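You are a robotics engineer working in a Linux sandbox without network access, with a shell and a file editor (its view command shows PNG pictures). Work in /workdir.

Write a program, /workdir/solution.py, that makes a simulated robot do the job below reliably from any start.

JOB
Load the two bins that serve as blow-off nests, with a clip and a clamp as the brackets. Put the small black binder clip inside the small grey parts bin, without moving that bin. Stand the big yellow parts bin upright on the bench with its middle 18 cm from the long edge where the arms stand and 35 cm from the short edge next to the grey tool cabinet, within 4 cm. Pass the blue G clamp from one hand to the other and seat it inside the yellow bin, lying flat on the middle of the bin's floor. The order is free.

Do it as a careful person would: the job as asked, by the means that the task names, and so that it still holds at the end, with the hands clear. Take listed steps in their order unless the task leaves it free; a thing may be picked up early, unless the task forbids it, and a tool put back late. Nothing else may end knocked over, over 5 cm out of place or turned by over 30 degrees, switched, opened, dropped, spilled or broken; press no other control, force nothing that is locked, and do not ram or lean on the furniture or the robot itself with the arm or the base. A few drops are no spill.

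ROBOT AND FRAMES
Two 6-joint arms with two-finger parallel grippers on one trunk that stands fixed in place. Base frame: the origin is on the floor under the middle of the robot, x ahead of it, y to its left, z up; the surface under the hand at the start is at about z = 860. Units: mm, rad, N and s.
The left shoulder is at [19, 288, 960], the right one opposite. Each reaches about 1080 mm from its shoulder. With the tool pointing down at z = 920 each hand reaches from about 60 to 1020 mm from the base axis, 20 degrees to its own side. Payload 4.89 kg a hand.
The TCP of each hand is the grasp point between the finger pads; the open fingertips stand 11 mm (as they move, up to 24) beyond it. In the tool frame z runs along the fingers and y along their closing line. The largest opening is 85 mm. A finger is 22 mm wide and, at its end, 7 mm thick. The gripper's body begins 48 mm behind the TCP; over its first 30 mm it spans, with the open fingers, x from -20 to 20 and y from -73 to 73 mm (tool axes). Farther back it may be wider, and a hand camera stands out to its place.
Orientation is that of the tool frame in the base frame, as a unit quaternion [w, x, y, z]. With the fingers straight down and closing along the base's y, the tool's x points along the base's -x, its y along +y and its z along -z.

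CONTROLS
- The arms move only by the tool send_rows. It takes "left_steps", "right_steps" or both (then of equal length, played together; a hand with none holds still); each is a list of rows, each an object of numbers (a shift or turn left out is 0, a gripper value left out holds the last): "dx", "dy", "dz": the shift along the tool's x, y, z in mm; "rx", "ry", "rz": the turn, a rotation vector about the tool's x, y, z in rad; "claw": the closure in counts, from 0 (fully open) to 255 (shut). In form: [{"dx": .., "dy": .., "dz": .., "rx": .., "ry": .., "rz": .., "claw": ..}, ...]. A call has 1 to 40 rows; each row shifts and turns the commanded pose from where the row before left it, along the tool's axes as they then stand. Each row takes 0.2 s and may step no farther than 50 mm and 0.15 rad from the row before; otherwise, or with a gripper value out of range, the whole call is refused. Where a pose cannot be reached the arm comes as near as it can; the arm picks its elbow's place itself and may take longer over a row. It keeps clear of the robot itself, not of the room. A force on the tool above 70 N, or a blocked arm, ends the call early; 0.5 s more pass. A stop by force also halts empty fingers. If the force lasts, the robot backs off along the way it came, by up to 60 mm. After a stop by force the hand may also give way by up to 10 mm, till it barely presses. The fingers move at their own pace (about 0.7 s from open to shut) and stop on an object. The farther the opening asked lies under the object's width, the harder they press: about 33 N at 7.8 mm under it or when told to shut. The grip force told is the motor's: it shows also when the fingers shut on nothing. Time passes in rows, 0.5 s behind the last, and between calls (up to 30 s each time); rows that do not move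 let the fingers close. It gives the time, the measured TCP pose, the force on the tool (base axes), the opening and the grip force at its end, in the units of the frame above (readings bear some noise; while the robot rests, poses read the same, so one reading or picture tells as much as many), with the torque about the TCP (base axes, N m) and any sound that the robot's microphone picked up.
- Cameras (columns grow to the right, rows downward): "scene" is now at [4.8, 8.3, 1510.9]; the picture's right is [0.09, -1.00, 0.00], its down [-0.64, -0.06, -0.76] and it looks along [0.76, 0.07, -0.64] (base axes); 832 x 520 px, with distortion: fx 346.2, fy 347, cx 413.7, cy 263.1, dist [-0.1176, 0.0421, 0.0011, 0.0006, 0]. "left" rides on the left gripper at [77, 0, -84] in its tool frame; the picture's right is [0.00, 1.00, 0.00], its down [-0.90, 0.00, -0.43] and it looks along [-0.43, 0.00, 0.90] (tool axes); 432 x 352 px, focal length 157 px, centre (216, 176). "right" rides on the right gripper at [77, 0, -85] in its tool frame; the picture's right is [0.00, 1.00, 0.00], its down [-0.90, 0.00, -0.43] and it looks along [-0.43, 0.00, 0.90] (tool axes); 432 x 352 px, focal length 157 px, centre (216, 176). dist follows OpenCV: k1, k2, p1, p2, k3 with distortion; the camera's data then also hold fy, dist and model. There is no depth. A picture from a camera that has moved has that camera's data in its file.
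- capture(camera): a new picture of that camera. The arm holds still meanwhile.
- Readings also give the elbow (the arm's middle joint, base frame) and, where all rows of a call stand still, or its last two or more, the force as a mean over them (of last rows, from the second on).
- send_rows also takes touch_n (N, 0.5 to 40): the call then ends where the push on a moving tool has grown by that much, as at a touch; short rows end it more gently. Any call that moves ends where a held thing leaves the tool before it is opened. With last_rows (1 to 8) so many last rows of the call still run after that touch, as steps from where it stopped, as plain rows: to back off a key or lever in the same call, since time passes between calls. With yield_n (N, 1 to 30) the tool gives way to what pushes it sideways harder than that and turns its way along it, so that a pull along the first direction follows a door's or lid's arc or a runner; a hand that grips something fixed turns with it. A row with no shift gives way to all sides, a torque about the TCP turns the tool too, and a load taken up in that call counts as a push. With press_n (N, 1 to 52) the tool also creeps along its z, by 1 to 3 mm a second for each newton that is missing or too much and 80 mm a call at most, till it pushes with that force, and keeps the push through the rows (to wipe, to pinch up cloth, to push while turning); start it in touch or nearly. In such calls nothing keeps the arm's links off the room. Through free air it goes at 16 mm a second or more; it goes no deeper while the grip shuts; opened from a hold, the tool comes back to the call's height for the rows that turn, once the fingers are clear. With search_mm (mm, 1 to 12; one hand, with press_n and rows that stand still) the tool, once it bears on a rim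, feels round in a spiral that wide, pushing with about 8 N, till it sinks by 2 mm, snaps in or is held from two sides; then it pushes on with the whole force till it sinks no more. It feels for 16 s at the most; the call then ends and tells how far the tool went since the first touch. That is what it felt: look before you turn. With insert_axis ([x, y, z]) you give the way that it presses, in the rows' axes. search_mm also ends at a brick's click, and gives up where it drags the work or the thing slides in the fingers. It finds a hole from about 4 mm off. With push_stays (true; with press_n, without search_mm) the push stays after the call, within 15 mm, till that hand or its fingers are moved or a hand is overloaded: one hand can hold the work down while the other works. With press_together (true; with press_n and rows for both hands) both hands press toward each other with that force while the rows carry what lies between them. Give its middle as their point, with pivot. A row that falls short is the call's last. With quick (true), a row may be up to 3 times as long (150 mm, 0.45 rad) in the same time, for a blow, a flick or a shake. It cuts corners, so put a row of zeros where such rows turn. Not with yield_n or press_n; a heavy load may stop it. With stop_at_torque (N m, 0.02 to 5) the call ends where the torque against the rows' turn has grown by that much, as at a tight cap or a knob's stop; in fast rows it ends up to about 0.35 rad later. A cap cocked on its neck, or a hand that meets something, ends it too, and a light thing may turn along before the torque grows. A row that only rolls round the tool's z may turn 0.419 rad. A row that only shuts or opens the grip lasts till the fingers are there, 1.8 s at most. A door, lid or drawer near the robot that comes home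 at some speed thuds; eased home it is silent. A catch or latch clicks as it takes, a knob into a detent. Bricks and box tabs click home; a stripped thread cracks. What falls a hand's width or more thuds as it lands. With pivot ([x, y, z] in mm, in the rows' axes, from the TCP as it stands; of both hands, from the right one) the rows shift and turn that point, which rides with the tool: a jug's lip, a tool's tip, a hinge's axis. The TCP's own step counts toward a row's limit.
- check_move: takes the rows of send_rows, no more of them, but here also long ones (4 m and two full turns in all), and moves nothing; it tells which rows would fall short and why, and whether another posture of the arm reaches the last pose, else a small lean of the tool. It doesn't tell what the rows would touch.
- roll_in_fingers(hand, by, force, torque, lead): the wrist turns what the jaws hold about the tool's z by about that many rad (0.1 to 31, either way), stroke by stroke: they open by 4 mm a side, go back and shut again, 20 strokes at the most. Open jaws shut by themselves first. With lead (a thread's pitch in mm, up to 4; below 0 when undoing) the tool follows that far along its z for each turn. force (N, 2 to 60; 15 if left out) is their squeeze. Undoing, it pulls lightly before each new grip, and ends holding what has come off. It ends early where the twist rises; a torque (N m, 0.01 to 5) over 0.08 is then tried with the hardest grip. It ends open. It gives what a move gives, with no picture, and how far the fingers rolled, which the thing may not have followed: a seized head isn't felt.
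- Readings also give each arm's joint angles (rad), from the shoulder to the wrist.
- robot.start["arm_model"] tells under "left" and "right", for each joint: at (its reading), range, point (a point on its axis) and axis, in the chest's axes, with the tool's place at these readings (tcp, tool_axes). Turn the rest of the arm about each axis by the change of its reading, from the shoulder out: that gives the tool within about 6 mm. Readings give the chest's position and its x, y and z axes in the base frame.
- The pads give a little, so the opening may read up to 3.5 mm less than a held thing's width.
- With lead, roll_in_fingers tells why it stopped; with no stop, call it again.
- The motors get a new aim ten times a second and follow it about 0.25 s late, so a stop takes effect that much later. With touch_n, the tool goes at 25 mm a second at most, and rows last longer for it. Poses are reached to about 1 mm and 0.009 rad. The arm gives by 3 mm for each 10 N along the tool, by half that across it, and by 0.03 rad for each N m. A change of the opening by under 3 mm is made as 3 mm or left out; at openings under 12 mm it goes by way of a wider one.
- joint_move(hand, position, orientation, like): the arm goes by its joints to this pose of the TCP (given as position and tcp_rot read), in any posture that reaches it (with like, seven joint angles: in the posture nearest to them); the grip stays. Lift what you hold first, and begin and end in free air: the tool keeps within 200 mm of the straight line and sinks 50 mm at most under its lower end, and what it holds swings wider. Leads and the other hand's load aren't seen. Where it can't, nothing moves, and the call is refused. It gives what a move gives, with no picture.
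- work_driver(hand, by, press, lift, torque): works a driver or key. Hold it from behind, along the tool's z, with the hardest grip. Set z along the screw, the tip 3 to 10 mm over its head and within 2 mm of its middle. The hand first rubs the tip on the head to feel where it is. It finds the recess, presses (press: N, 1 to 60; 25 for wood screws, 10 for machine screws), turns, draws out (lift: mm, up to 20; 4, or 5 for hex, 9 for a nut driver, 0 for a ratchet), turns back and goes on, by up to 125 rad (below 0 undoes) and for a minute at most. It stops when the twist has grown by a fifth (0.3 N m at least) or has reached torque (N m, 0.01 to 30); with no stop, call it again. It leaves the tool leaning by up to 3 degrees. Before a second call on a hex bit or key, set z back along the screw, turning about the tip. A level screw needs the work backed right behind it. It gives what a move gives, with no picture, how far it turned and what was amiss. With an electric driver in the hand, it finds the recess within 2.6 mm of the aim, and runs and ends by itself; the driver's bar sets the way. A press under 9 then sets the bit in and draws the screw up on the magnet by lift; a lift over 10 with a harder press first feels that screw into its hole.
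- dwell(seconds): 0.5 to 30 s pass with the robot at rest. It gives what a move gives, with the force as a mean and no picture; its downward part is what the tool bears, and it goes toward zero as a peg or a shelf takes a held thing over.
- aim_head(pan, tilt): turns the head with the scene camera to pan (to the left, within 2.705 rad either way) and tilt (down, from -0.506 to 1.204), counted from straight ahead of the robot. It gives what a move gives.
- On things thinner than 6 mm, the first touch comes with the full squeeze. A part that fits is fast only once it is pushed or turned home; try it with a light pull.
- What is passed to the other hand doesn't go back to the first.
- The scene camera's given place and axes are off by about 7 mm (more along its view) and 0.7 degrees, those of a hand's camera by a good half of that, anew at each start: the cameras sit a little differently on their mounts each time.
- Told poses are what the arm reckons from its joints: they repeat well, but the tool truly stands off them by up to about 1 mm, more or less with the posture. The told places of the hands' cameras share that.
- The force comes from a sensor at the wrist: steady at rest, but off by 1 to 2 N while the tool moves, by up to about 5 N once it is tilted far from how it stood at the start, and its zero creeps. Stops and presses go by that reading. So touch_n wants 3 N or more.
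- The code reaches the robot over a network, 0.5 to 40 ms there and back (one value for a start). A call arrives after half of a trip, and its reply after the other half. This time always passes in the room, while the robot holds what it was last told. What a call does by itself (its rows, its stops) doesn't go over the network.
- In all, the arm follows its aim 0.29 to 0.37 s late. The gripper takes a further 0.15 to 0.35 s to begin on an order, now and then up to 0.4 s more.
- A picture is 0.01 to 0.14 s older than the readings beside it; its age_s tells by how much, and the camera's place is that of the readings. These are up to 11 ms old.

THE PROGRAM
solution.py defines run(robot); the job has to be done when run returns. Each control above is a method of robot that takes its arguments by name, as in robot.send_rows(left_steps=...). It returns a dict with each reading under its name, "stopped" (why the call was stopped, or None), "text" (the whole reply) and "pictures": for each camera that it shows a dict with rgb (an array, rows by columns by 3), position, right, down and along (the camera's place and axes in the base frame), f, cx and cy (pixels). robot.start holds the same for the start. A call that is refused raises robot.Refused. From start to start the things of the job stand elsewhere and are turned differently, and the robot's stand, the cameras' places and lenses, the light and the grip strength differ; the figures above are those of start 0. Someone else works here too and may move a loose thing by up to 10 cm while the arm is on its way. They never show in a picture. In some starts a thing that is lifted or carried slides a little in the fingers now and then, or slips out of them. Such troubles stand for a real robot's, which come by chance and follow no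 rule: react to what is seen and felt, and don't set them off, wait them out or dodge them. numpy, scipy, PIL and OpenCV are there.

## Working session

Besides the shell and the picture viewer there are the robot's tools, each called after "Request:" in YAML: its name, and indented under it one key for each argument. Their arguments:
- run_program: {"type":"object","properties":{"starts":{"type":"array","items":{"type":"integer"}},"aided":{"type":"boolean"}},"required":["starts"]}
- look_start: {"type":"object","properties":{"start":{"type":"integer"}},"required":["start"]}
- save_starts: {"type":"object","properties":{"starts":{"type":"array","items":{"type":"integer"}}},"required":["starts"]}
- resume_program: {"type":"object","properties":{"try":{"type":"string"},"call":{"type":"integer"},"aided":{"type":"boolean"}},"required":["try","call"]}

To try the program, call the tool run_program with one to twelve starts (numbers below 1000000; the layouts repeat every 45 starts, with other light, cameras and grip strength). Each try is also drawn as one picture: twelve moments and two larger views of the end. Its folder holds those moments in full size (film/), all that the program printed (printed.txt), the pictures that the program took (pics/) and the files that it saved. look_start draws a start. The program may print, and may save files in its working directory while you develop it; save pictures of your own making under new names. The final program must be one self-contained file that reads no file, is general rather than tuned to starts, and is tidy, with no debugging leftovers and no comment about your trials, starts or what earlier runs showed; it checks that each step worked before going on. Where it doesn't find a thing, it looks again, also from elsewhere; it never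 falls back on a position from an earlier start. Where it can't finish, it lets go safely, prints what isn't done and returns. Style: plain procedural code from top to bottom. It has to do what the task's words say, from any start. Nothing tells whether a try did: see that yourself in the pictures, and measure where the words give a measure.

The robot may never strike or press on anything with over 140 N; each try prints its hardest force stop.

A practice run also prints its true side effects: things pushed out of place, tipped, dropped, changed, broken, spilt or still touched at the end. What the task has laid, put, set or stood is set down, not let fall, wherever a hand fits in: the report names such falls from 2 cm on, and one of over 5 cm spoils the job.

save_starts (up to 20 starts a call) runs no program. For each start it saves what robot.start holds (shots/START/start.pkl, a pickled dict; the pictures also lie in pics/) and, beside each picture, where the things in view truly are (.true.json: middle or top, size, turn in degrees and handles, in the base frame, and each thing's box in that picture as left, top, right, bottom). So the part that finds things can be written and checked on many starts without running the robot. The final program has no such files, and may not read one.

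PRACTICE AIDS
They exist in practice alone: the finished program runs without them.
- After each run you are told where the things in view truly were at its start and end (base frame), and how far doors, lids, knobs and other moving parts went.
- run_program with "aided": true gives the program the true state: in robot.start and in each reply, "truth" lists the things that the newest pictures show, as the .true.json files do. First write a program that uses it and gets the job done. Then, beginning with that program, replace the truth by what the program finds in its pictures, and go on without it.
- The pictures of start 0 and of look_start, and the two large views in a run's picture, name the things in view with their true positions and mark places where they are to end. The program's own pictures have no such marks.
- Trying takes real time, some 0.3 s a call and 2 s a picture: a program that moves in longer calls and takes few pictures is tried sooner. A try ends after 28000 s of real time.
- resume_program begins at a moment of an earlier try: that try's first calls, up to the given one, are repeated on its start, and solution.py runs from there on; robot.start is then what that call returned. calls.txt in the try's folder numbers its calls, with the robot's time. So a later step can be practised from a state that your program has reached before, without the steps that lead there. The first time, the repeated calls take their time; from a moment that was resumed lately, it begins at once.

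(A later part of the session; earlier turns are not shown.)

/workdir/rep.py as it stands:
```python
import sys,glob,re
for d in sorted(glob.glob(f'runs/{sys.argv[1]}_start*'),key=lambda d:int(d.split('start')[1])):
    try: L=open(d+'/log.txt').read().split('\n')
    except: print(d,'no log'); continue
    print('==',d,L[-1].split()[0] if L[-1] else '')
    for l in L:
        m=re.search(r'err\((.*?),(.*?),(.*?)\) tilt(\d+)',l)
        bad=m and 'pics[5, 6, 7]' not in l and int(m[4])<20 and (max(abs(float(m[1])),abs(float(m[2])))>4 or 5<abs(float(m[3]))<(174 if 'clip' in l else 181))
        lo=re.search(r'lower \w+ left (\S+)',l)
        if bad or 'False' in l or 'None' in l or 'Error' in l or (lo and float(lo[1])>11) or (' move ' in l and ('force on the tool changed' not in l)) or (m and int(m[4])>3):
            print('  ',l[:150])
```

View /workdir/runs/012_start13/film.png

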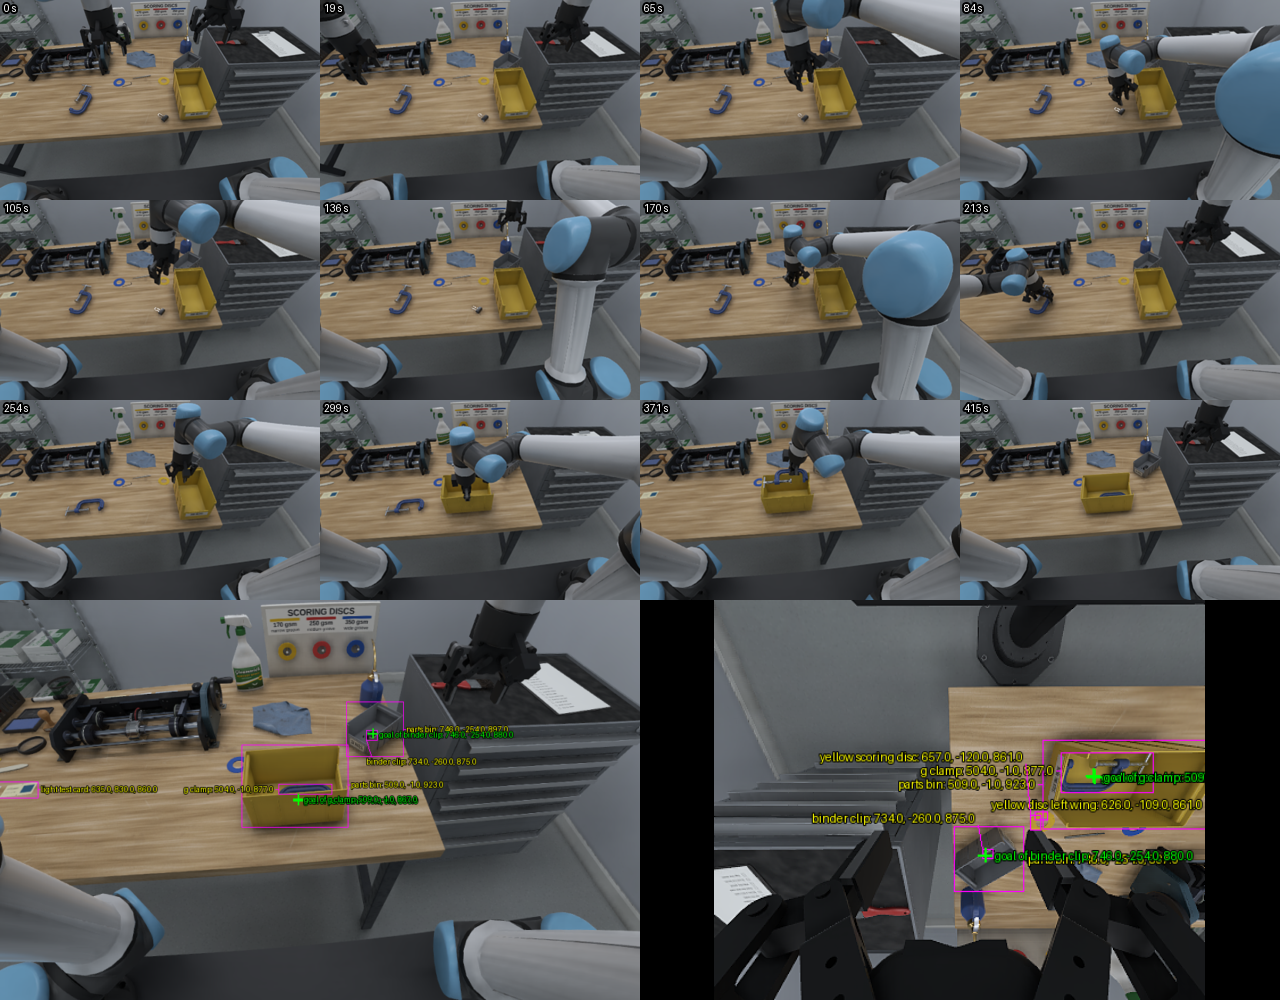

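```bash
cd /workdir; cp job.py job_v1.py; cp vis.py vis_v1.py; cp mot.py mot_v1.py; cp shp.py shp_v1.py; cat runs/012_start13/printed.txt; cat runs/012_start7/log.txt | cut -c1-170 | head -30
```

```text
   33 look_round ==  
   33 find yellow bin True pics[5, 6, 7] v0 (537,-125,860|36) q0.93 err(2.0,-0.7,-0.2) tilt0 
   33 find grey bin True pics[5, 6, 7] v0 (880,-217,860|-177) q0.50 err(5.2,-3.8,-177.2) tilt0 
   33 find clamp True pics[5, 6, 7] v0 (501,462,860|43) q0.30 err(-0.3,-1.1,0.0) tilt0 [8s]
   33 find clip True pics[5, 6, 7] v0 (472,174,860|-156) q0.83 err(-0.3,-0.2,-4.8) tilt0 [5s]
   56 find grey bin True pics[8] v0 (876,-213,860|0) q0.96 err(1.1,0.2,0.4) tilt0 
   56 marks_on_grey_floor 62 
   62 find clip True pics[9] v0 (472,174,860|-150) q0.97 err(-0.5,0.3,1.2) tilt0 
   62 best_grip right clip (0,0,25|90) lean[-0. -0.] held32 open54 
   68 still_there clip True pics[9, 10] v0 (472,174,860|-152) q0.91 err(-0.3,-0.3,-1.0) tilt0 
   72 still_there clip True pics[9, 10, 11] v0 (471,175,860|-151) q0.97 err(-0.3,-0.8,0.3) tilt0 
   78 pick right clip True w32.0 
   78 route (472,174,938|-61) (788,-190,938|-180) (788,-190,995|-180) (882,-217,995|-180) 
   91 carry clip True w32.0 
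   91 still_there grey bin True pics[8, 12] v0 (877,-213,860|0) q0.93 err(1.6,0.3,0.1) tilt0 
   99 lower right left 2.8 w32.0 F[-0.2, 0.5, 5.0] 
  104 move right to (882,-217,947|-180) off [ 0.  -0.3 -4. ] 0deg w42.8 F[-0.3, 0.4, -0.6]  
  113 find grey bin True pics[8, 12, 13] v0 (877,-213,860|0) q0.95 err(1.7,0.4,0.2) tilt0 
  113 marks_on_grey_floor 880 
  113 put_clip == True 
  121 find clamp True pics[14] v0 (500,461,860|43) q0.93 err(-1.3,-1.3,0.3) tilt0 
  121 best_grip left clamp (6,12,16|180) lean[-0. -0.] held76 open86 
  125 still_there clamp True pics[14, 15] v0 (500,461,860|43) q0.95 err(-1.2,-1.2,0.4) tilt0 
  130 still_there clamp True pics[14, 15, 16] v0 (500,461,860|44) q0.97 err(-1.2,-1.1,0.6) tilt0 
  136 pick left clamp True w76.4 
  136 route (496,475,907|-137) (496,475,907|-137) (496,475,907|-137) (550,374,907|90) 
  145 carry clamp True w76.4 
  150 lower left left -0.1 w76.4 F[-0.5, -0.5, -2.8] 
  162 find clamp True pics[17] v0 (538,379,860|-89) q0.93 err(-1.3,-0.7,0.0) tilt0 
  162 lay_clamp_ready == True 
```

Request:
run_program:
  starts: [4,6,9,10,11,15,16,18,20,21,22,23]
  aided: true

```text
start 4: the program ran to its end; ended at 417 s after 187 calls; force stops 0; side effects: spare screw tipped; picture: runs/013_start4/film.png
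truly, at the start (base frame, mm): binder clip middle [582.0, 82.0, 868.0], turned -48.0 degrees; parts bin middle [748.0, -273.0, 897.0], turned 76.0 degrees; parts bin middle [505.0, -144.0, 922.0], turned -156.0 degrees; workbench front strip top [460.0, 500.0, 860.0], turned -90.0 degrees; g clamp middle [525.0, 288.0, 873.0], turned -101.0 degrees; small hex key middle [641.0, 119.0, 861.0], turned -75.0 degrees; blue disc right wing middle [645.0, 149.0, 861.0], turned to -0.0 degrees (shut 0.0, open 50.0); blue scoring disc middle [651.0, 182.0, 861.0], turned -50.0 degrees; blue disc right tip middle [669.0, 140.0, 861.0], turned to -0.0 degrees (shut 0.0, open 50.0); blue disc left wing middle [685.0, 181.0, 861.0], turned to -0.0 degrees (shut 0.0, open 50.0); blue disc left tip middle [689.0, 156.0, 861.0], turned to -0.0 degrees (shut 0.0, open 50.0)
truly, at the end (base frame, mm): binder clip middle [752.0, -283.0, 875.0], turned -9.0 degrees; parts bin middle [748.0, -288.0, 897.0], turned 82.0 degrees; parts bin middle [507.0, -1.0, 923.0], turned 0.0 degrees; workbench front strip top [460.0, 500.0, 860.0], turned -90.0 degrees; g clamp middle [503.0, -1.0, 877.0], turned -90.0 degrees; yellow disc left wing middle [626.0, -109.0, 861.0], turned to -0.0 degrees (shut 0.0, open 50.0); yellow scoring disc middle [657.0, -120.0, 861.0], turned 110.0 degrees; light test card middle [635.0, 830.0, 860.0], its own corners [[608.0, 873.0, 860.0], [614.0, 783.0, 860.0], [662.0, 787.0, 860.0], [656.0, 877.0, 860.0]], 100% lying open
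truly, parts that move: blue disc right wing turns from 0 (shut) to 50 (open) degrees: -0 at the start, -0 to -0 on the way, -0 at the end; blue disc right tip turns from 0 (shut) to 50 (open) degrees: -0 at the start, -0 to -0 on the way, -0 at the end; blue disc left wing turns from 0 (shut) to 50 (open) degrees: -0 at the start, -0 to -0 on the way, -0 at the end; blue disc left tip turns from 0 (shut) to 50 (open) degrees: -0 at the start, -0 to -0 on the way, -0 at the end; yellow disc left wing turns from 0 (shut) to 50 (open) degrees: -0 at the start, -0 to -0 on the way, -0 at the end; hand wheel turns from 0 (shut) to 360 (open) degrees: -0 at the start, -0 to -0 on the way, -0 at the end; right anvil wheel turns from 0 (shut) to 360 (open) degrees: -0 at the start, -0 to -0 on the way, -0 at the end; yellow disc left tip turns from 0 (shut) to 50 (open) degrees: -0 at the start, -0 to -0 on the way, -0 at the end

start 6: the program ran to its end; ended at 361 s after 164 calls; force stops 0; side effects: none; picture: runs/013_start6/film.png
truly, at the start (base frame, mm): binder clip middle [574.0, 169.0, 868.0], turned -4.0 degrees; parts bin middle [698.0, -258.0, 897.0], turned -87.0 degrees; parts bin middle [516.0, -221.0, 922.0], turned 178.0 degrees; workbench front strip top [460.0, 500.0, 860.0], turned -90.0 degrees; g clamp middle [517.0, 488.0, 873.0], turned -72.0 degrees
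truly, at the end (base frame, mm): binder clip middle [695.0, -272.0, 875.0], turned -174.0 degrees; parts bin middle [698.0, -258.0, 897.0], turned -87.0 degrees; parts bin middle [506.0, 0.0, 923.0], turned 0.0 degrees; workbench front strip top [460.0, 500.0, 860.0], turned -90.0 degrees; g clamp middle [508.0, 0.0, 877.0], turned -90.0 degrees; yellow disc left wing middle [626.0, -109.0, 861.0], turned to -0.0 degrees (shut 0.0, open 50.0); light test card middle [635.0, 830.0, 860.0], its own corners [[608.0, 873.0, 860.0], [614.0, 783.0, 860.0], [662.0, 787.0, 860.0], [656.0, 876.0, 860.0]], 100% lying open
truly, parts that move: yellow disc left wing turns from 0 (shut) to 50 (open) degrees: -0 at the start, -0 to -0 on the way, -0 at the end; blue disc right wing turns from 0 (shut) to 50 (open) degrees: -0 at the start, -0 to -0 on the way, -0 at the end; blue disc right tip turns from 0 (shut) to 50 (open) degrees: -0 at the start, -0 to -0 on the way, -0 at the end; blue disc left wing turns from 0 (shut) to 50 (open) degrees: -0 at the start, -0 to -0 on the way, -0 at the end; blue disc left tip turns from 0 (shut) to 50 (open) degrees: -0 at the start, -0 to -0 on the way, -0 at the end; hand wheel turns from 0 (shut) to 360 (open) degrees: -0 at the start, -0 to -0 on the way, -0 at the end; right anvil wheel turns from 0 (shut) to 360 (open) degrees: -0 at the start, -0 to -0 on the way, -0 at the end; yellow disc left tip turns from 0 (shut) to 50 (open) degrees: -0 at the start, -0 to -0 on the way, -0 at the end

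start 9: the program ran to its end; ended at 373 s after 173 calls; force stops 0; side effects: none; picture: runs/013_start9/film.png
truly, at the start (base frame, mm): binder clip middle [509.0, 165.0, 868.0], turned 57.0 degrees; parts bin middle [793.0, -252.0, 897.0], turned 63.0 degrees; parts bin middle [527.0, -157.0, 922.0], turned 14.0 degrees; workbench front strip top [510.0, 500.0, 860.0], turned -90.0 degrees; g clamp middle [631.0, 309.0, 873.0], turned -152.0 degrees
truly, at the end (base frame, mm): binder clip middle [792.0, -262.0, 875.0], turned 153.0 degrees; parts bin middle [793.0, -252.0, 897.0], turned 63.0 degrees; parts bin middle [555.0, -2.0, 923.0], turned 0.0 degrees; workbench front strip top [510.0, 500.0, 860.0], turned -90.0 degrees; g clamp middle [551.0, -4.0, 877.0], turned -90.0 degrees
truly, parts that move: blue disc right wing turns from 0 (shut) to 50 (open) degrees: -0 at the start, -0 to -0 on the way, -0 at the end; blue disc right tip turns from 0 (shut) to 50 (open) degrees: -0 at the start, -0 to -0 on the way, -0 at the end; blue disc left wing turns from 0 (shut) to 50 (open) degrees: -0 at the start, -0 to -0 on the way, -0 at the end; blue disc left tip turns from 0 (shut) to 50 (open) degrees: -0 at the start, -0 to -0 on the way, -0 at the end; yellow disc left tip turns from 0 (shut) to 50 (open) degrees: -0 at the start, -0 to -0 on the way, -0 at the end; hand wheel turns from 0 (shut) to 360 (open) degrees: -0 at the start, -0 to -0 on the way, -0 at the end; right anvil wheel turns from 0 (shut) to 360 (open) degrees: -0 at the start, -0 to -0 on the way, -0 at the end; yellow disc right tip turns from 0 (shut) to 50 (open) degrees: -0 at the start, -0 to -0 on the way, -0 at the end

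start 10: the program ran to its end; ended at 345 s after 154 calls; force stops 0; side effects: none; picture: runs/013_start10/film.png
truly, at the start (base frame, mm): binder clip middle [547.0, 158.0, 868.0], turned -44.0 degrees; parts bin middle [768.0, -296.0, 897.0], turned 109.0 degrees; parts bin middle [431.0, -217.0, 922.0], turned -176.0 degrees; workbench front strip top [460.0, 500.0, 860.0], turned -90.0 degrees; g clamp middle [477.0, 354.0, 873.0], turned 14.0 degrees; yellow disc left wing middle [626.0, -109.0, 861.0], turned to -0.0 degrees (shut 0.0, open 50.0); yellow scoring disc middle [657.0, -120.0, 861.0], turned 110.0 degrees; yellow disc left tip middle [630.0, -84.0, 861.0], turned to -0.0 degrees (shut 0.0, open 50.0); yellow disc right wing middle [674.0, -91.0, 861.0], turned to -0.0 degrees (shut 0.0, open 50.0); yellow disc right tip middle [655.0, -75.0, 861.0], turned to -0.0 degrees (shut 0.0, open 50.0)
truly, at the end (base frame, mm): binder clip middle [777.0, -312.0, 872.0], turned -161.0 degrees; parts bin middle [768.0, -296.0, 897.0], turned 109.0 degrees; parts bin middle [509.0, 1.0, 923.0], turned 0.0 degrees; workbench front strip top [460.0, 500.0, 860.0], turned -90.0 degrees; g clamp middle [505.0, -1.0, 877.0], turned -90.0 degrees; yellow disc left wing middle [626.0, -109.0, 861.0], turned to -0.0 degrees (shut 0.0, open 50.0); light test card middle [635.0, 830.0, 860.0], its own corners [[608.0, 873.0, 860.0], [614.0, 783.0, 860.0], [662.0, 787.0, 860.0], [656.0, 876.0, 860.0]], 100% lying open; yellow scoring disc middle [657.0, -120.0, 861.0], turned 110.0 degrees
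truly, parts that move: yellow disc left wing turns from 0 (shut) to 50 (open) degrees: -0 at the start, -0 to -0 on the way, -0 at the end; yellow disc left tip turns from 0 (shut) to 50 (open) degrees: -0 at the start, -0 to -0 on the way, -0 at the end; yellow disc right wing turns from 0 (shut) to 50 (open) degrees: -0 at the start, -0 to -0 on the way, -0 at the end; yellow disc right tip turns from 0 (shut) to 50 (open) degrees: -0 at the start, -0 to -0 on the way, -0 at the end; blue disc right wing turns from 0 (shut) to 50 (open) degrees: -0 at the start, -0 to -0 on the way, -0 at the end; blue disc right tip turns from 0 (shut) to 50 (open) degrees: -0 at the start, -0 to -0 on the way, -0 at the end; blue disc left wing turns from 0 (shut) to 50 (open) degrees: -0 at the start, -0 to -0 on the way, -0 at the end; blue disc left tip turns from 0 (shut) to 50 (open) degrees: -0 at the start, -0 to -0 on the way, -0 at the end

start 11: the program ran to its end; ended at 340 s after 156 calls; force stops 0; side effects: none; picture: runs/013_start11/film.png
truly, at the start (base frame, mm): binder clip middle [473.0, 121.0, 868.0], turned -164.0 degrees; parts bin middle [782.0, -263.0, 897.0], turned -163.0 degrees; parts bin middle [435.0, -142.0, 922.0], turned 82.0 degrees; workbench front strip top [460.0, 500.0, 860.0], turned -90.0 degrees; g clamp middle [435.0, 276.0, 873.0], turned -106.0 degrees; yellow disc left wing middle [626.0, -109.0, 861.0], turned to -0.0 degrees (shut 0.0, open 50.0); yellow disc left tip middle [630.0, -84.0, 861.0], turned to -0.0 degrees (shut 0.0, open 50.0); yellow scoring disc middle [657.0, -120.0, 861.0], turned 110.0 degrees; yellow disc right tip middle [655.0, -75.0, 861.0], turned to -0.0 degrees (shut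 0.0, open 50.0); yellow disc right wing middle [674.0, -91.0, 861.0], turned to -0.0 degrees (shut 0.0, open 50.0)
truly, at the end (base frame, mm): binder clip middle [774.0, -262.0, 876.0], turned 109.0 degrees; parts bin middle [782.0, -263.0, 897.0], turned -163.0 degrees; parts bin middle [508.0, 2.0, 923.0], turned 0.0 degrees; workbench front strip top [460.0, 500.0, 860.0], turned -90.0 degrees; g clamp middle [506.0, 2.0, 877.0], turned -90.0 degrees; yellow disc left wing middle [626.0, -109.0, 861.0], turned to -0.0 degrees (shut 0.0, open 50.0); light test card middle [635.0, 830.0, 860.0], its own corners [[608.0, 873.0, 860.0], [614.0, 783.0, 860.0], [662.0, 787.0, 860.0], [656.0, 877.0, 860.0]], 100% lying open
truly, parts that move: yellow disc left wing turns from 0 (shut) to 50 (open) degrees: -0 at the start, -0 to -0 on the way, -0 at the end; yellow disc left tip turns from 0 (shut) to 50 (open) degrees: -0 at the start, -0 to -0 on the way, -0 at the end; yellow disc right tip turns from 0 (shut) to 50 (open) degrees: -0 at the start, -0 to -0 on the way, -0 at the end; yellow disc right wing turns from 0 (shut) to 50 (open) degrees: -0 at the start, -0 to -0 on the way, -0 at the end; blue disc right wing turns from 0 (shut) to 50 (open) degrees: -0 at the start, -0 to -0 on the way, -0 at the end; blue disc right tip turns from 0 (shut) to 50 (open) degrees: -0 at the start, -0 to -0 on the way, -0 at the end; blue disc left wing turns from 0 (shut) to 50 (open) degrees: -0 at the start, -0 to -0 on the way, -0 at the end; blue disc left tip turns from 0 (shut) to 50 (open) degrees: -0 at the start, -0 to -0 on the way, -0 at the end

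start 15: the program ran to its end; ended at 312 s after 138 calls; force stops 0; side effects: none; picture: runs/013_start15/film.png
truly, at the start (base frame, mm): binder clip middle [360.0, 118.0, 868.0], turned 172.0 degrees; parts bin middle [680.0, -274.0, 897.0], turned -109.0 degrees; parts bin middle [447.0, -99.0, 922.0], turned -96.0 degrees; workbench front strip top [410.0, 500.0, 860.0], turned -90.0 degrees; g clamp middle [460.0, 461.0, 873.0], turned 23.0 degrees; blue scoring disc middle [601.0, 181.0, 861.0], turned -50.0 degrees; blue disc right wing middle [595.0, 148.0, 861.0], turned to -0.0 degrees (shut 0.0, open 50.0); small hex key middle [592.0, 119.0, 861.0], turned -75.0 degrees; blue disc left wing middle [635.0, 181.0, 861.0], turned to -0.0 degrees (shut 0.0, open 50.0); blue disc right tip middle [619.0, 140.0, 861.0], turned to -0.0 degrees (shut 0.0, open 50.0); blue disc left tip middle [639.0, 156.0, 861.0], turned to -0.0 degrees (shut 0.0, open 50.0); hand wheel middle [818.0, 225.0, 982.0], turned to -0.0 degrees (shut 0.0, open 360.0); right anvil wheel middle [750.0, 360.0, 912.0], turned to -0.0 degrees (shut 0.0, open 360.0); tommy bar middle [645.0, 30.0, 863.0], turned 8.0 degrees; width knob middle [876.0, 300.0, 973.0], turned to 0.0 degrees (shut -191.0, open 140.0); yellow scoring disc middle [607.0, -120.0, 861.0], turned 110.0 degrees
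truly, at the end (base frame, mm): binder clip middle [680.0, -262.0, 875.0], turned -19.0 degrees; parts bin middle [680.0, -274.0, 897.0], turned -109.0 degrees; parts bin middle [457.0, -1.0, 923.0], turned 0.0 degrees; workbench front strip top [410.0, 500.0, 860.0], turned -90.0 degrees; g clamp middle [455.0, -3.0, 877.0], turned -90.0 degrees; yellow disc left wing middle [576.0, -109.0, 861.0], turned to -0.0 degrees (shut 0.0, open 50.0); yellow scoring disc middle [607.0, -120.0, 861.0], turned 110.0 degrees; light test card middle [585.0, 830.0, 860.0], its own corners [[558.0, 873.0, 860.0], [564.0, 783.0, 860.0], [612.0, 787.0, 860.0], [606.0, 876.0, 860.0]], 100% lying open; left anvil wheel middle [750.0, 639.0, 912.0], turned to -0.0 degrees (shut 0.0, open 360.0); yellow disc left tip middle [580.0, -84.0, 861.0], turned to -0.0 degrees (shut 0.0, open 50.0); plain shaft middle [750.0, 500.0, 912.0], turned to -0.0 degrees (shut 0.0, open 360.0); grooved roller middle [750.0, 491.0, 912.0], turned to -0.0 degrees (shut 0.0, open 360.0); roller sleeve middle [750.0, 491.0, 912.0], slid to 0.0 (shut 0.0, open 55.0); yellow disc right wing middle [624.0, -91.0, 861.0], turned to -0.0 degrees (shut 0.0, open 50.0)
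truly, parts that move: blue disc right wing turns from 0 (shut) to 50 (open) degrees: -0 at the start, -0 to -0 on the way, -0 at the end; blue disc left wing turns from 0 (shut) to 50 (open) degrees: -0 at the start, -0 to -0 on the way, -0 at the end; blue disc right tip turns from 0 (shut) to 50 (open) degrees: -0 at the start, -0 to -0 on the way, -0 at the end; blue disc left tip turns from 0 (shut) to 50 (open) degrees: -0 at the start, -0 to -0 on the way, -0 at the end; hand wheel turns from 0 (shut) to 360 (open) degrees: -0 at the start, -0 to -0 on the way, -0 at the end; right anvil wheel turns from 0 (shut) to 360 (open) degrees: -0 at the start, -0 to -0 on the way, -0 at the end; width knob turns from -191 (shut) to 140 (open) degrees: 0 at the start, 0 to 0 on the way, 0 at the end; yellow disc right tip turns from 0 (shut) to 50 (open) degrees: -0 at the start, -0 to -0 on the way, -0 at the end

start 16: the program ran to its end; ended at 308 s after 138 calls; force stops 0; side effects: none; picture: runs/013_start16/film.png
truly, at the start (base frame, mm): binder clip middle [512.0, 28.0, 868.0], turned -38.0 degrees; parts bin middle [741.0, -198.0, 897.0], turned 174.0 degrees; parts bin middle [461.0, -131.0, 922.0], turned 81.0 degrees; workbench front strip top [460.0, 550.0, 860.0], turned -90.0 degrees; g clamp middle [440.0, 298.0, 873.0], turned -42.0 degrees; small hex key middle [642.0, 169.0, 861.0], turned -75.0 degrees; blue disc right wing middle [646.0, 198.0, 861.0], turned to -0.0 degrees (shut 0.0, open 50.0); blue scoring disc middle [651.0, 231.0, 861.0], turned -50.0 degrees; blue disc right tip middle [669.0, 190.0, 861.0], turned to -0.0 degrees (shut 0.0, open 50.0); blue disc left wing middle [685.0, 231.0, 861.0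], turned to -0.0 degrees (shut 0.0, open 50.0); blue disc left tip middle [689.0, 206.0, 861.0], turned to -0.0 degrees (shut 0.0, open 50.0)
truly, at the end (base frame, mm): binder clip middle [729.0, -193.0, 875.0], turned 87.0 degrees; parts bin middle [741.0, -198.0, 897.0], turned 174.0 degrees; parts bin middle [508.0, 49.0, 923.0], turned 0.0 degrees; workbench front strip top [460.0, 550.0, 860.0], turned -90.0 degrees; g clamp middle [504.0, 50.0, 877.0], turned -90.0 degrees
truly, parts that move: blue disc right wing turns from 0 (shut) to 50 (open) degrees: -0 at the start, -0 to -0 on the way, -0 at the end; blue disc right tip turns from 0 (shut) to 50 (open) degrees: -0 at the start, -0 to -0 on the way, -0 at the end; blue disc left wing turns from 0 (shut) to 50 (open) degrees: -0 at the start, -0 to -0 on the way, -0 at the end; blue disc left tip turns from 0 (shut) to 50 (open) degrees: -0 at the start, -0 to -0 on the way, -0 at the end; yellow disc left tip turns from 0 (shut) to 50 (open) degrees: -0 at the start, -0 to -0 on the way, -0 at the end; yellow disc right tip turns from 0 (shut) to 50 (open) degrees: -0 at the start, -0 to -0 on the way, -0 at the end; hand wheel turns from 0 (shut) to 360 (open) degrees: -0 at the start, -0 to -0 on the way, -0 at the end; yellow disc left wing turns from 0 (shut) to 50 (open) degrees: -0 at the start, -0 to -0 on the way, -0 at the end

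start 18: the program ran to its end; ended at 339 s after 157 calls; force stops 0; side effects: none; picture: runs/013_start18/film.png
truly, at the start (base frame, mm): binder clip middle [497.0, -66.0, 868.0], turned 160.0 degrees; parts bin middle [690.0, -287.0, 897.0], turned 130.0 degrees; parts bin middle [413.0, -227.0, 922.0], turned 88.0 degrees; workbench front strip top [410.0, 500.0, 860.0], turned -90.0 degrees; g clamp middle [438.0, 488.0, 873.0], turned -104.0 degrees; small hex key middle [592.0, 119.0, 861.0], turned -75.0 degrees; blue disc right wing middle [595.0, 148.0, 861.0], turned to -0.0 degrees (shut 0.0, open 50.0); blue scoring disc middle [601.0, 181.0, 861.0], turned -50.0 degrees
truly, at the end (base frame, mm): binder clip middle [699.0, -292.0, 875.0], turned -141.0 degrees; parts bin middle [690.0, -287.0, 897.0], turned 130.0 degrees; parts bin middle [458.0, 1.0, 923.0], turned 0.0 degrees; workbench front strip top [410.0, 500.0, 860.0], turned -90.0 degrees; g clamp middle [455.0, 2.0, 877.0], turned -91.0 degrees; yellow disc left wing middle [576.0, -109.0, 861.0], turned to -0.0 degrees (shut 0.0, open 50.0); yellow scoring disc middle [607.0, -120.0, 861.0], turned 110.0 degrees; left anvil wheel middle [750.0, 639.0, 912.0], turned to -0.0 degrees (shut 0.0, open 360.0); yellow disc left tip middle [580.0, -84.0, 861.0], turned to -0.0 degrees (shut 0.0, open 50.0); plain shaft middle [750.0, 500.0, 912.0], turned to -0.0 degrees (shut 0.0, open 360.0); grooved roller middle [750.0, 491.0, 912.0], turned to -0.0 degrees (shut 0.0, open 360.0); roller sleeve middle [750.0, 491.0, 912.0], slid to 0.0 (shut 0.0, open 55.0); yellow disc right wing middle [624.0, -91.0, 861.0], turned to -0.0 degrees (shut 0.0, open 50.0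)
truly, parts that move: blue disc right wing turns from 0 (shut) to 50 (open) degrees: -0 at the start, -0 to -0 on the way, -0 at the end; yellow disc left wing turns from 0 (shut) to 50 (open) degrees: -0 at the start, -0 to -0 on the way, -0 at the end; yellow disc left tip turns from 0 (shut) to 50 (open) degrees: -0 at the start, -0 to -0 on the way, -0 at the end; yellow disc right wing turns from 0 (shut) to 50 (open) degrees: -0 at the start, -0 to -0 on the way, -0 at the end; blue disc left wing turns from 0 (shut) to 50 (open) degrees: -0 at the start, -0 to -0 on the way, -0 at the end; blue disc right tip turns from 0 (shut) to 50 (open) degrees: -0 at the start, -0 to -0 on the way, -0 at the end; blue disc left tip turns from 0 (shut) to 50 (open) degrees: -0 at the start, -0 to -0 on the way, -0 at the end; hand wheel turns from 0 (shut) to 360 (open) degrees: -0 at the start, -0 to -0 on the way, -0 at the end

start 20: the program ran to its end; ended at 347 s after 155 calls; force stops 0; side effects: none; picture: runs/013_start20/film.png
truly, at the start (base frame, mm): binder clip middle [450.0, 207.0, 868.0], turned -155.0 degrees; parts bin middle [794.0, -283.0, 897.0], turned 1.0 degrees; parts bin middle [456.0, -161.0, 922.0], turned -104.0 degrees; workbench front strip top [460.0, 500.0, 860.0], turned -90.0 degrees; g clamp middle [424.0, 493.0, 873.0], turned -163.0 degrees; blue disc right wing middle [645.0, 148.0, 861.0], turned to -0.0 degrees (shut 0.0, open 50.0); small hex key middle [642.0, 119.0, 861.0], turned -75.0 degrees; blue scoring disc middle [651.0, 181.0, 861.0], turned -50.0 degrees
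truly, at the end (base frame, mm): parts bin middle [794.0, -283.0, 897.0], turned 1.0 degrees; parts bin middle [507.0, -2.0, 922.0], turned 0.0 degrees; workbench front strip top [460.0, 500.0, 860.0], turned -90.0 degrees; g clamp middle [504.0, -3.0, 877.0], turned -90.0 degrees; yellow disc left wing middle [626.0, -109.0, 861.0], turned to -0.0 degrees (shut 0.0, open 50.0)
truly, parts that move: blue disc right wing turns from 0 (shut) to 50 (open) degrees: -0 at the start, -0 to -0 on the way, -0 at the end; yellow disc left wing turns from 0 (shut) to 50 (open) degrees: -0 at the start, -0 to -0 on the way, -0 at the end; blue disc right tip turns from 0 (shut) to 50 (open) degrees: -0 at the start, -0 to -0 on the way, -0 at the end; blue disc left wing turns from 0 (shut) to 50 (open) degrees: -0 at the start, -0 to -0 on the way, -0 at the end; blue disc left tip turns from 0 (shut) to 50 (open) degrees: -0 at the start, -0 to -0 on the way, -0 at the end; hand wheel turns from 0 (shut) to 360 (open) degrees: -0 at the start, -0 to -0 on the way, -0 at the end; right anvil wheel turns from 0 (shut) to 360 (open) degrees: -0 at the start, -0 to -0 on the way, -0 at the end; yellow disc left tip turns from 0 (shut) to 50 (open) degrees: -0 at the start, -0 to -0 on the way, -0 at the end

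start 21: the program ran to its end; ended at 317 s after 152 calls; force stops 0; side effects: none; picture: runs/013_start21/film.png
truly, at the start (base frame, mm): binder clip middle [507.0, 23.0, 868.0], turned 141.0 degrees; parts bin middle [678.0, -246.0, 897.0], turned 106.0 degrees; parts bin middle [402.0, -176.0, 922.0], turned -30.0 degrees; workbench front strip top [410.0, 500.0, 860.0], turned -90.0 degrees; g clamp middle [435.0, 391.0, 873.0], turned -131.0 degrees; small hex key middle [592.0, 119.0, 861.0], turned -75.0 degrees; blue disc right wing middle [595.0, 148.0, 861.0], turned to -0.0 degrees (shut 0.0, open 50.0); blue scoring disc middle [601.0, 181.0, 861.0], turned -50.0 degrees; blue disc right tip middle [619.0, 140.0, 861.0], turned to -0.0 degrees (shut 0.0, open 50.0); blue disc left wing middle [635.0, 181.0, 861.0], turned to -0.0 degrees (shut 0.0, open 50.0); blue disc left tip middle [639.0, 156.0, 861.0], turned to -0.0 degrees (shut 0.0, open 50.0); tommy bar middle [645.0, 30.0, 863.0], turned 8.0 degrees; yellow disc left tip middle [580.0, -84.0, 861.0], turned to -0.0 degrees (shut 0.0, open 50.0); yellow disc left wing middle [576.0, -109.0, 861.0], turned to -0.0 degrees (shut 0.0, open 50.0); hand wheel middle [818.0, 225.0, 982.0], turned to -0.0 degrees (shut 0.0, open 360.0); yellow disc right tip middle [605.0, -75.0, 861.0], turned to -0.0 degrees (shut 0.0, open 50.0)
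truly, at the end (base frame, mm): binder clip middle [679.0, -240.0, 876.0], turned 18.0 degrees; parts bin middle [678.0, -246.0, 897.0], turned 106.0 degrees; parts bin middle [459.0, -1.0, 922.0], turned 1.0 degrees; workbench front strip top [410.0, 500.0, 860.0], turned -90.0 degrees; g clamp middle [456.0, -2.0, 877.0], turned -90.0 degrees; yellow disc left wing middle [576.0, -109.0, 861.0], turned to -0.0 degrees (shut 0.0, open 50.0); yellow scoring disc middle [607.0, -120.0, 861.0], turned 110.0 degrees; left anvil wheel middle [750.0, 639.0, 912.0], turned to -0.0 degrees (shut 0.0, open 360.0); yellow disc left tip middle [580.0, -84.0, 861.0], turned to -0.0 degrees (shut 0.0, open 50.0); plain shaft middle [750.0, 500.0, 912.0], turned to -0.0 degrees (shut 0.0, open 360.0); yellow disc right wing middle [624.0, -91.0, 861.0], turned to -0.0 degrees (shut 0.0, open 50.0); grooved roller middle [750.0, 491.0, 912.0], turned to -0.0 degrees (shut 0.0, open 360.0); roller sleeve middle [750.0, 491.0, 912.0], slid to 0.0 (shut 0.0, open 55.0)
truly, parts that move: blue disc right wing turns from 0 (shut) to 50 (open) degrees: -0 at the start, -0 to -0 on the way, -0 at the end; blue disc right tip turns from 0 (shut) to 50 (open) degrees: -0 at the start, -0 to -0 on the way, -0 at the end; blue disc left wing turns from 0 (shut) to 50 (open) degrees: -0 at the start, -0 to -0 on the way, -0 at the end; blue disc left tip turns from 0 (shut) to 50 (open) degrees: -0 at the start, -0 to -0 on the way, -0 at the end; yellow disc left tip turns from 0 (shut) to 50 (open) degrees: -0 at the start, -0 to -0 on the way, -0 at the end; yellow disc left wing turns from 0 (shut) to 50 (open) degrees: -0 at the start, -0 to -0 on the way, -0 at the end; hand wheel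 turns from 0 (shut) to 360 (open) degrees: -0 at the start, -0 to -0 on the way, -0 at the end; yellow disc right tip turns from 0 (shut) to 50 (open) degrees: -0 at the start, -0 to -0 on the way, -0 at the end

start 22: the program ran to its end; ended at 317 s after 146 calls; force stops 0; side effects: none; picture: runs/013_start22/film.png
truly, at the start (base frame, mm): binder clip middle [401.0, 18.0, 868.0], turned 31.0 degrees; parts bin middle [699.0, -272.0, 897.0], turned -138.0 degrees; parts bin middle [489.0, -225.0, 922.0], turned 5.0 degrees; workbench front strip top [410.0, 500.0, 860.0], turned -90.0 degrees; g clamp middle [481.0, 459.0, 873.0], turned -117.0 degrees; small hex key middle [592.0, 119.0, 861.0], turned -75.0 degrees; blue disc right wing middle [595.0, 148.0, 861.0], turned to -0.0 degrees (shut 0.0, open 50.0); blue scoring disc middle [601.0, 181.0, 861.0], turned -50.0 degrees; blue disc right tip middle [619.0, 140.0, 861.0], turned to -0.0 degrees (shut 0.0, open 50.0); blue disc left tip middle [639.0, 156.0, 861.0], turned to -0.0 degrees (shut 0.0, open 50.0); blue disc left wing middle [635.0, 181.0, 861.0], turned to -0.0 degrees (shut 0.0, open 50.0); tommy bar middle [645.0, 30.0, 863.0], turned 8.0 degrees; yellow disc left wing middle [576.0, -109.0, 861.0], turned to -0.0 degrees (shut 0.0, open 50.0); yellow disc left tip middle [580.0, -84.0, 861.0], turned to -0.0 degrees (shut 0.0, open 50.0); yellow scoring disc middle [607.0, -120.0, 861.0], turned 110.0 degrees; yellow disc right tip middle [605.0, -75.0, 861.0], turned to -0.0 degrees (shut 0.0, open 50.0)
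truly, at the end (base frame, mm): binder clip middle [702.0, -263.0, 875.0], turned -49.0 degrees; parts bin middle [699.0, -272.0, 897.0], turned -138.0 degrees; parts bin middle [458.0, -2.0, 923.0], turned 0.0 degrees; workbench front strip top [410.0, 500.0, 860.0], turned -90.0 degrees; g clamp middle [454.0, -4.0, 877.0], turned -90.0 degrees; yellow disc left wing middle [576.0, -109.0, 861.0], turned to -0.0 degrees (shut 0.0, open 50.0); yellow scoring disc middle [607.0, -120.0, 861.0], turned 110.0 degrees; left anvil wheel middle [750.0, 639.0, 912.0], turned to -0.0 degrees (shut 0.0, open 360.0); yellow disc left tip middle [580.0, -84.0, 861.0], turned to -0.0 degrees (shut 0.0, open 50.0); plain shaft middle [750.0, 500.0, 912.0], turned to -0.0 degrees (shut 0.0, open 360.0); yellow disc right wing middle [624.0, -91.0, 861.0], turned to -0.0 degrees (shut 0.0, open 50.0); grooved roller middle [750.0, 491.0, 912.0], turned to -0.0 degrees (shut 0.0, open 360.0); roller sleeve middle [750.0, 491.0, 912.0], slid to 0.0 (shut 0.0, open 55.0); yellow disc right tip middle [605.0, -75.0, 861.0], turned to -0.0 degrees (shut 0.0, open 50.0)
truly, parts that move: blue disc right wing turns from 0 (shut) to 50 (open) degrees: -0 at the start, -0 to -0 on the way, -0 at the end; blue disc right tip turns from 0 (shut) to 50 (open) degrees: -0 at the start, -0 to -0 on the way, -0 at the end; blue disc left tip turns from 0 (shut) to 50 (open) degrees: -0 at the start, -0 to -0 on the way, -0 at the end; blue disc left wing turns from 0 (shut) to 50 (open) degrees: -0 at the start, -0 to -0 on the way, -0 at the end; yellow disc left wing turns from 0 (shut) to 50 (open) degrees: -0 at the start, -0 to -0 on the way, -0 at the end; yellow disc left tip turns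 from 0 (shut) to 50 (open) degrees: -0 at the start, -0 to -0 on the way, -0 at the end; yellow disc right tip turns from 0 (shut) to 50 (open) degrees: -0 at the start, -0 to -0 on the way, -0 at the end; hand wheel turns from 0 (shut) to 360 (open) degrees: -0 at the start, -0 to -0 on the way, -0 at the end

start 23: the program ran to its end; ended at 302 s after 138 calls; force stops 0; side effects: none; picture: runs/013_start23/film.png
truly, at the start (base frame, mm): binder clip middle [315.0, 169.0, 868.0], turned -135.0 degrees; parts bin middle [775.0, -213.0, 897.0], turned 0.0 degrees; parts bin middle [399.0, -191.0, 922.0], turned 129.0 degrees; workbench front strip top [410.0, 550.0, 860.0], turned -90.0 degrees; g clamp middle [428.0, 515.0, 873.0], turned -105.0 degrees; yellow disc left wing middle [576.0, -59.0, 861.0], turned to -0.0 degrees (shut 0.0, open 50.0); yellow disc left tip middle [580.0, -34.0, 861.0], turned to -0.0 degrees (shut 0.0, open 50.0); yellow scoring disc middle [607.0, -70.0, 861.0], turned 110.0 degrees; yellow disc right tip middle [605.0, -25.0, 861.0], turned to -0.0 degrees (shut 0.0, open 50.0); yellow disc right wing middle [624.0, -41.0, 861.0], turned to -0.0 degrees (shut 0.0, open 50.0); small hex key middle [592.0, 169.0, 861.0], turned -75.0 degrees; blue disc right wing middle [596.0, 198.0, 861.0], turned to -0.0 degrees (shut 0.0, open 50.0); blue scoring disc middle [601.0, 231.0, 861.0], turned -50.0 degrees; blue disc right tip middle [619.0, 190.0, 861.0], turned to -0.0 degrees (shut 0.0, open 50.0); blue disc left wing middle [635.0, 231.0, 861.0], turned to -0.0 degrees (shut 0.0, open 50.0); tommy bar middle [645.0, 80.0, 863.0], turned 8.0 degrees
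truly, at the end (base frame, mm): binder clip middle [768.0, -218.0, 875.0], turned 90.0 degrees; parts bin middle [775.0, -213.0, 897.0], turned 0.0 degrees; parts bin middle [460.0, 47.0, 923.0], turned 0.0 degrees; workbench front strip top [410.0, 550.0, 860.0], turned -90.0 degrees; g clamp middle [456.0, 45.0, 877.0], turned -90.0 degrees; left anvil wheel middle [750.0, 689.0, 912.0], turned to -0.0 degrees (shut 0.0, open 360.0); plain shaft middle [750.0, 550.0, 912.0], turned to -0.0 degrees (shut 0.0, open 360.0); grooved roller middle [750.0, 541.0, 912.0], turned to -0.0 degrees (shut 0.0, open 360.0); roller sleeve middle [750.0, 541.0, 912.0], slid to 0.0 (shut 0.0, open 55.0)
truly, parts that move: yellow disc left wing turns from 0 (shut) to 50 (open) degrees: -0 at the start, -0 to -0 on the way, -0 at the end; yellow disc left tip turns from 0 (shut) to 50 (open) degrees: -0 at the start, -0 to -0 on the way, -0 at the end; yellow disc right tip turns from 0 (shut) to 50 (open) degrees: -0 at the start, -0 to -0 on the way, -0 at the end; yellow disc right wing turns from 0 (shut) to 50 (open) degrees: -0 at the start, -0 to -0 on the way, -0 at the end; blue disc right wing turns from 0 (shut) to 50 (open) degrees: -0 at the start, -0 to -0 on the way, -0 at the end; blue disc right tip turns from 0 (shut) to 50 (open) degrees: -0 at the start, -0 to -0 on the way, -0 at the end; blue disc left wing turns from 0 (shut) to 50 (open) degrees: -0 at the start, -0 to -0 on the way, -0 at the end; blue disc left tip turns from 0 (shut) to 50 (open) degrees: -0 at the start, -0 to -0 on the way, -0 at the end
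```

```bash
cd /workdir; python3 rep.py 013; cat runs/013_*/printed.txt; cut -c1-200 runs/013_start4/log.txt | head -60
```

```text
== runs/013_start4 413
      55 move right to (785,-276,1105|180) off [ 1.4  0.6 -2.6] 0deg w85.1 F[0.1, -0.2, 0.4]  
      67 still_there clip True pics[9, 10, 11] v1 (568,70,860|-49) q0.95 err(-0.7,-4.5,-0.5) tilt0 
      86 still_there grey bin False pics[12] 
      86 find grey bin True pics[12] v0 (746,-295,860|82) q0.94 err(-7.0,0.6,-0.0) tilt0 
     114 put_aside == None 
     133 still_there clip True pics[15, 16, 17] v1 (437,89,860|-49) q0.94 err(-0.3,-4.8,-0.5) tilt0 
     147 move right to (687,59,917|81) off [-9.6  1.2  0. ] 5deg w0.0 F[0.8, 0.1, 0.1] stopped in row 26 (right hand): the held thing left the tool; the 
     147 carry clip False w0.0 
     156 put_aside == None 
== runs/013_start6 357
      58 move right to (735,-260,1105|180) off [ 0.1  0.  -3.5] 1deg w85.2 F[-0.4, -0.3, -0.2]  
      62 find clip True pics[9] v0 (571,163,860|-112) q0.89 err(-3.0,7.1,-107.8) tilt0 
      66 still_there clip False pics[10] 
      66 pick right clip False w54.4 
      88 still_there clip False pics[15] 
      88 pick right clip False w54.4 
== runs/013_start9 369
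     213 still_there clamp False pics[24] 
     213 pick left clamp False w85.0 
     213 pass_clamp == False 
== runs/013_start10 341
      72 still_there clip False pics[11] 
      72 pick right clip False w54.3 
      88 move right to (450,-330,1200|180) off [ 0.4 -0.7 -3.3] 0deg w85.1 F[-0.2, 0.5, 0.1]  
== runs/013_start11 340
     137 move left to (501,324,907|-90) off [-10.   -9.7   0.3] 3deg w22.6 F[0.0, 0.2, 0.1] stopped in row 6 (left hand): the held thing left the tool; t
     137 carry clamp False w22.6 
     146 put_aside == None 
     340 move right to (450,-330,1200|180) off [-3.   0.8  0.8] 0deg w85.0 F[-0.9, -0.4, 0.4]  
== runs/013_start15 308
== runs/013_start16 303
== runs/013_start18 335
      81 move right to (502,-53,917|71) off [-0.2  0.5 -0.4] 0deg w0.0 F[0.0, -0.6, 0.7] stopped in row 4 (right hand): the held thing left the tool; the
      81 carry clip False w0.0 
      89 put_aside == None 
== runs/013_start20 342
     192 move right to (434,0,1016|-90) off [  8.2 -29.6  -0.5] 61deg w0.0 F[-0.3, -0.7, -0.6] stopped in row 11 (right hand): the held thing left the to
     192 carry yellow bin False w0.0 
     199 put_aside == None 
     234 move right to (434,-0,1036|-90) off [ 1.3  0.5 -3.4] 1deg w14.0 F[0.0, 0.0, -0.7]  
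== runs/013_start21 313
     173 move right to (385,-1,1016|-90) off [ -5.6 -14.4  -0.9] 3deg w0.0 F[0.1, -0.2, -0.3] stopped in row 14 (right hand): the held thing left the too
     173 carry yellow bin False w0.0 
     179 put_aside == None 
     204 lower right left 15.6 w3.1 F[0.2, 0.1, 0.5] 
== runs/013_start22 313
     126 still_there clamp False pics[16] 
     126 pick left clamp False w85.2 
== runs/013_start23 298
      61 move right to (323,210,1105|-120) off [ 1.6  1.9 -4.6] 1deg w85.1 F[0.9, 0.2, 0.7]  
   33 look_round ==  
   33 find yellow bin True pics[5, 6, 7] v0 (505,-143,860|-157) q0.89 err(0.0,-1.0,-0.6) tilt0 
   33 find grey bin True pics[5, 6, 7] v0 (748,-276,860|76) q0.69 err(-3.1,-0.5,0.5) tilt0 
   33 find clamp True pics[5, 6, 7] v0 (524,289,860|-101) q0.85 err(-0.5,-1.1,0.1) tilt0 [9s]
   33 find clip True pics[5, 6, 7] v0 (571,73,860|-46) q0.84 err(-0.8,-0.8,1.8) tilt0 
   55 move right to (785,-276,1105|180) off [ 1.4  0.6 -2.6] 0deg w85.1 F[0.1, -0.2, 0.4]  
   55 find grey bin True pics[8] v0 (747,-273,860|76) q1.00 err(-0.6,1.2,-0.2) tilt0 
   55 marks_on_grey_floor 78 
   58 find clip True pics[9] v1 (570,73,860|-50) q0.94 err(-1.6,-1.6,-2.4) tilt0 
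   58 best_grip right clip (0,0,25|-90) lean[-0. -0.] held32 open54 
   62 still_there clip True pics[9, 10] v1 (569,71,860|-48) q0.91 err(-1.0,-3.7,-0.0) tilt0 
   67 still_there clip True pics[9, 10, 11] v1 (568,70,860|-49) q0.95 err(-0.7,-4.5,-0.5) tilt0 
   74 pick right clip True w31.8 
   74 route (568,71,938|-139) (737,-191,938|76) (737,-191,995|76) (751,-274,995|76) 
   86 carry clip True w31.8 
   86 still_there grey bin False pics[12] 
   86 find grey bin True pics[12] v0 (746,-295,860|82) q0.94 err(-7.0,0.6,-0.0) tilt0 
   88 route (750,-274,995|76) (687,59,995|76) (687,59,917|76) (437,89,917|-139) 
  102 carry clip True w31.8 
  106 move right to (437,89,885|-139) off [0.6 0.2 7.7] 0deg w31.8 F[0.4, 0.0, 0.1] stopped in row 8 (right hand): the force on the tool changed by as much as was asked; the  
  106 lower right left 7.7 w31.8 F[0.4, 0.0, 0.1] 
  114 put_aside == None 
  119 find grey bin True pics[12, 13] v0 (747,-291,860|81) q0.99 err(-2.7,1.1,-0.7) tilt0 
  119 marks_on_grey_floor 68 
  122 find yellow bin True pics[14] v0 (504,-143,860|-156) q0.95 err(0.7,-0.9,-0.4) tilt0 
  124 find clip True pics[15] v1 (438,91,860|-50) q0.98 err(-1.0,-2.6,-1.4) tilt0 
  124 best_grip right clip (0,0,25|-90) lean[-0. -0.] held32 open54 
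  128 still_there clip True pics[15, 16] v1 (438,90,860|-49) q0.94 err(-0.5,-3.3,-0.4) tilt0 
  133 still_there clip True pics[15, 16, 17] v1 (437,89,860|-49) q0.94 err(-0.3,-4.8,-0.5) tilt0 
  140 pick right clip True w31.8 
  140 route (437,90,917|-139) (687,59,917|81) (687,59,995|81) (750,-291,995|81) 
  147 move right to (687,59,917|81) off [-9.6  1.2  0. ] 5deg w0.0 F[0.8, 0.1, 0.1] stopped in row 26 (right hand): the held thing left the tool; the commanded pose is now th 
  147 carry clip False w0.0 
  156 put_aside == None 
  161 find grey bin True pics[12, 13, 18] v0 (747,-289,860|81) q0.99 err(-1.3,1.0,-0.7) tilt0 
  161 marks_on_grey_floor 77 
  164 find yellow bin True pics[14, 19] v0 (504,-143,860|-156) q0.95 err(0.7,-1.0,-0.4) tilt0 
  167 find clip True pics[20] v0 (648,45,860|-165) q0.87 err(1.8,0.8,1.3) tilt0 
  167 best_grip right clip (0,0,25|90) lean[-0. -0.] held32 open54 
  174 still_there clip True pics[20, 21] v0 (649,45,860|-166) q0.95 err(1.0,0.5,-0.1) tilt0 
  179 still_there clip True pics[20, 21, 22] v0 (649,45,860|-166) q0.97 err(0.9,0.5,-0.1) tilt0 
  185 pick right clip True w31.8 
  185 route (649,45,917|-76) (737,-191,917|81) (737,-191,995|81) (750,-296,995|81) 
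  200 carry clip True w31.8 
  200 still_there grey bin True pics[13, 18, 23] v0 (747,-289,860|81) q0.96 err(-0.9,0.9,-0.7) tilt0 
  208 move right to (750,-296,894|81) off [-0.3 -0.3  2.9] 0deg w31.8 F[0.8, -0.5, -0.1] stopped in row 10 (right hand): the force on the tool changed by as much as was asked; the 
  208 lower right left 2.9 w31.8 F[0.8, -0.5, -0.1] 
  221 find grey bin True pics[18, 23, 24] v0 (747,-289,860|81) q0.99 err(-0.9,0.9,-0.7) tilt0 
  221 marks_on_grey_floor 874 
  221 put_clip == True [10s]
  227 find clamp True pics[25] v0 (524,289,860|-101) q0.94 err(-0.8,-0.8,0.3) tilt0 
  227 best_grip left clamp (6,12,16|-0) lean[-0. -0.] held76 open86 
  233 still_there clamp True pics[25, 26] v0 (524,289,860|-101) q0.96 err(-0.6,-0.8,0.5) tilt0 
  238 still_there clamp True pics[25, 26, 27] v0 (524,289,860|-101) q0.97 err(-0.4,-0.7,0.4) tilt0 
  244 pick left clamp True w76.2 
  244 route (536,281,907|-100) (536,281,907|-100) (536,281,907|-100) (499,323,907|-90) 
  250 carry clamp True w76.2 
  254 lower left left 0.7 w76.2 F[-0.7, 0.1, -1.4] 
  267 find clamp True pics[28] v0 (486,329,860|-89) q0.94 err(-1.7,-1.5,-0.7) tilt0 
  267 lay_clamp_ready == True 
```

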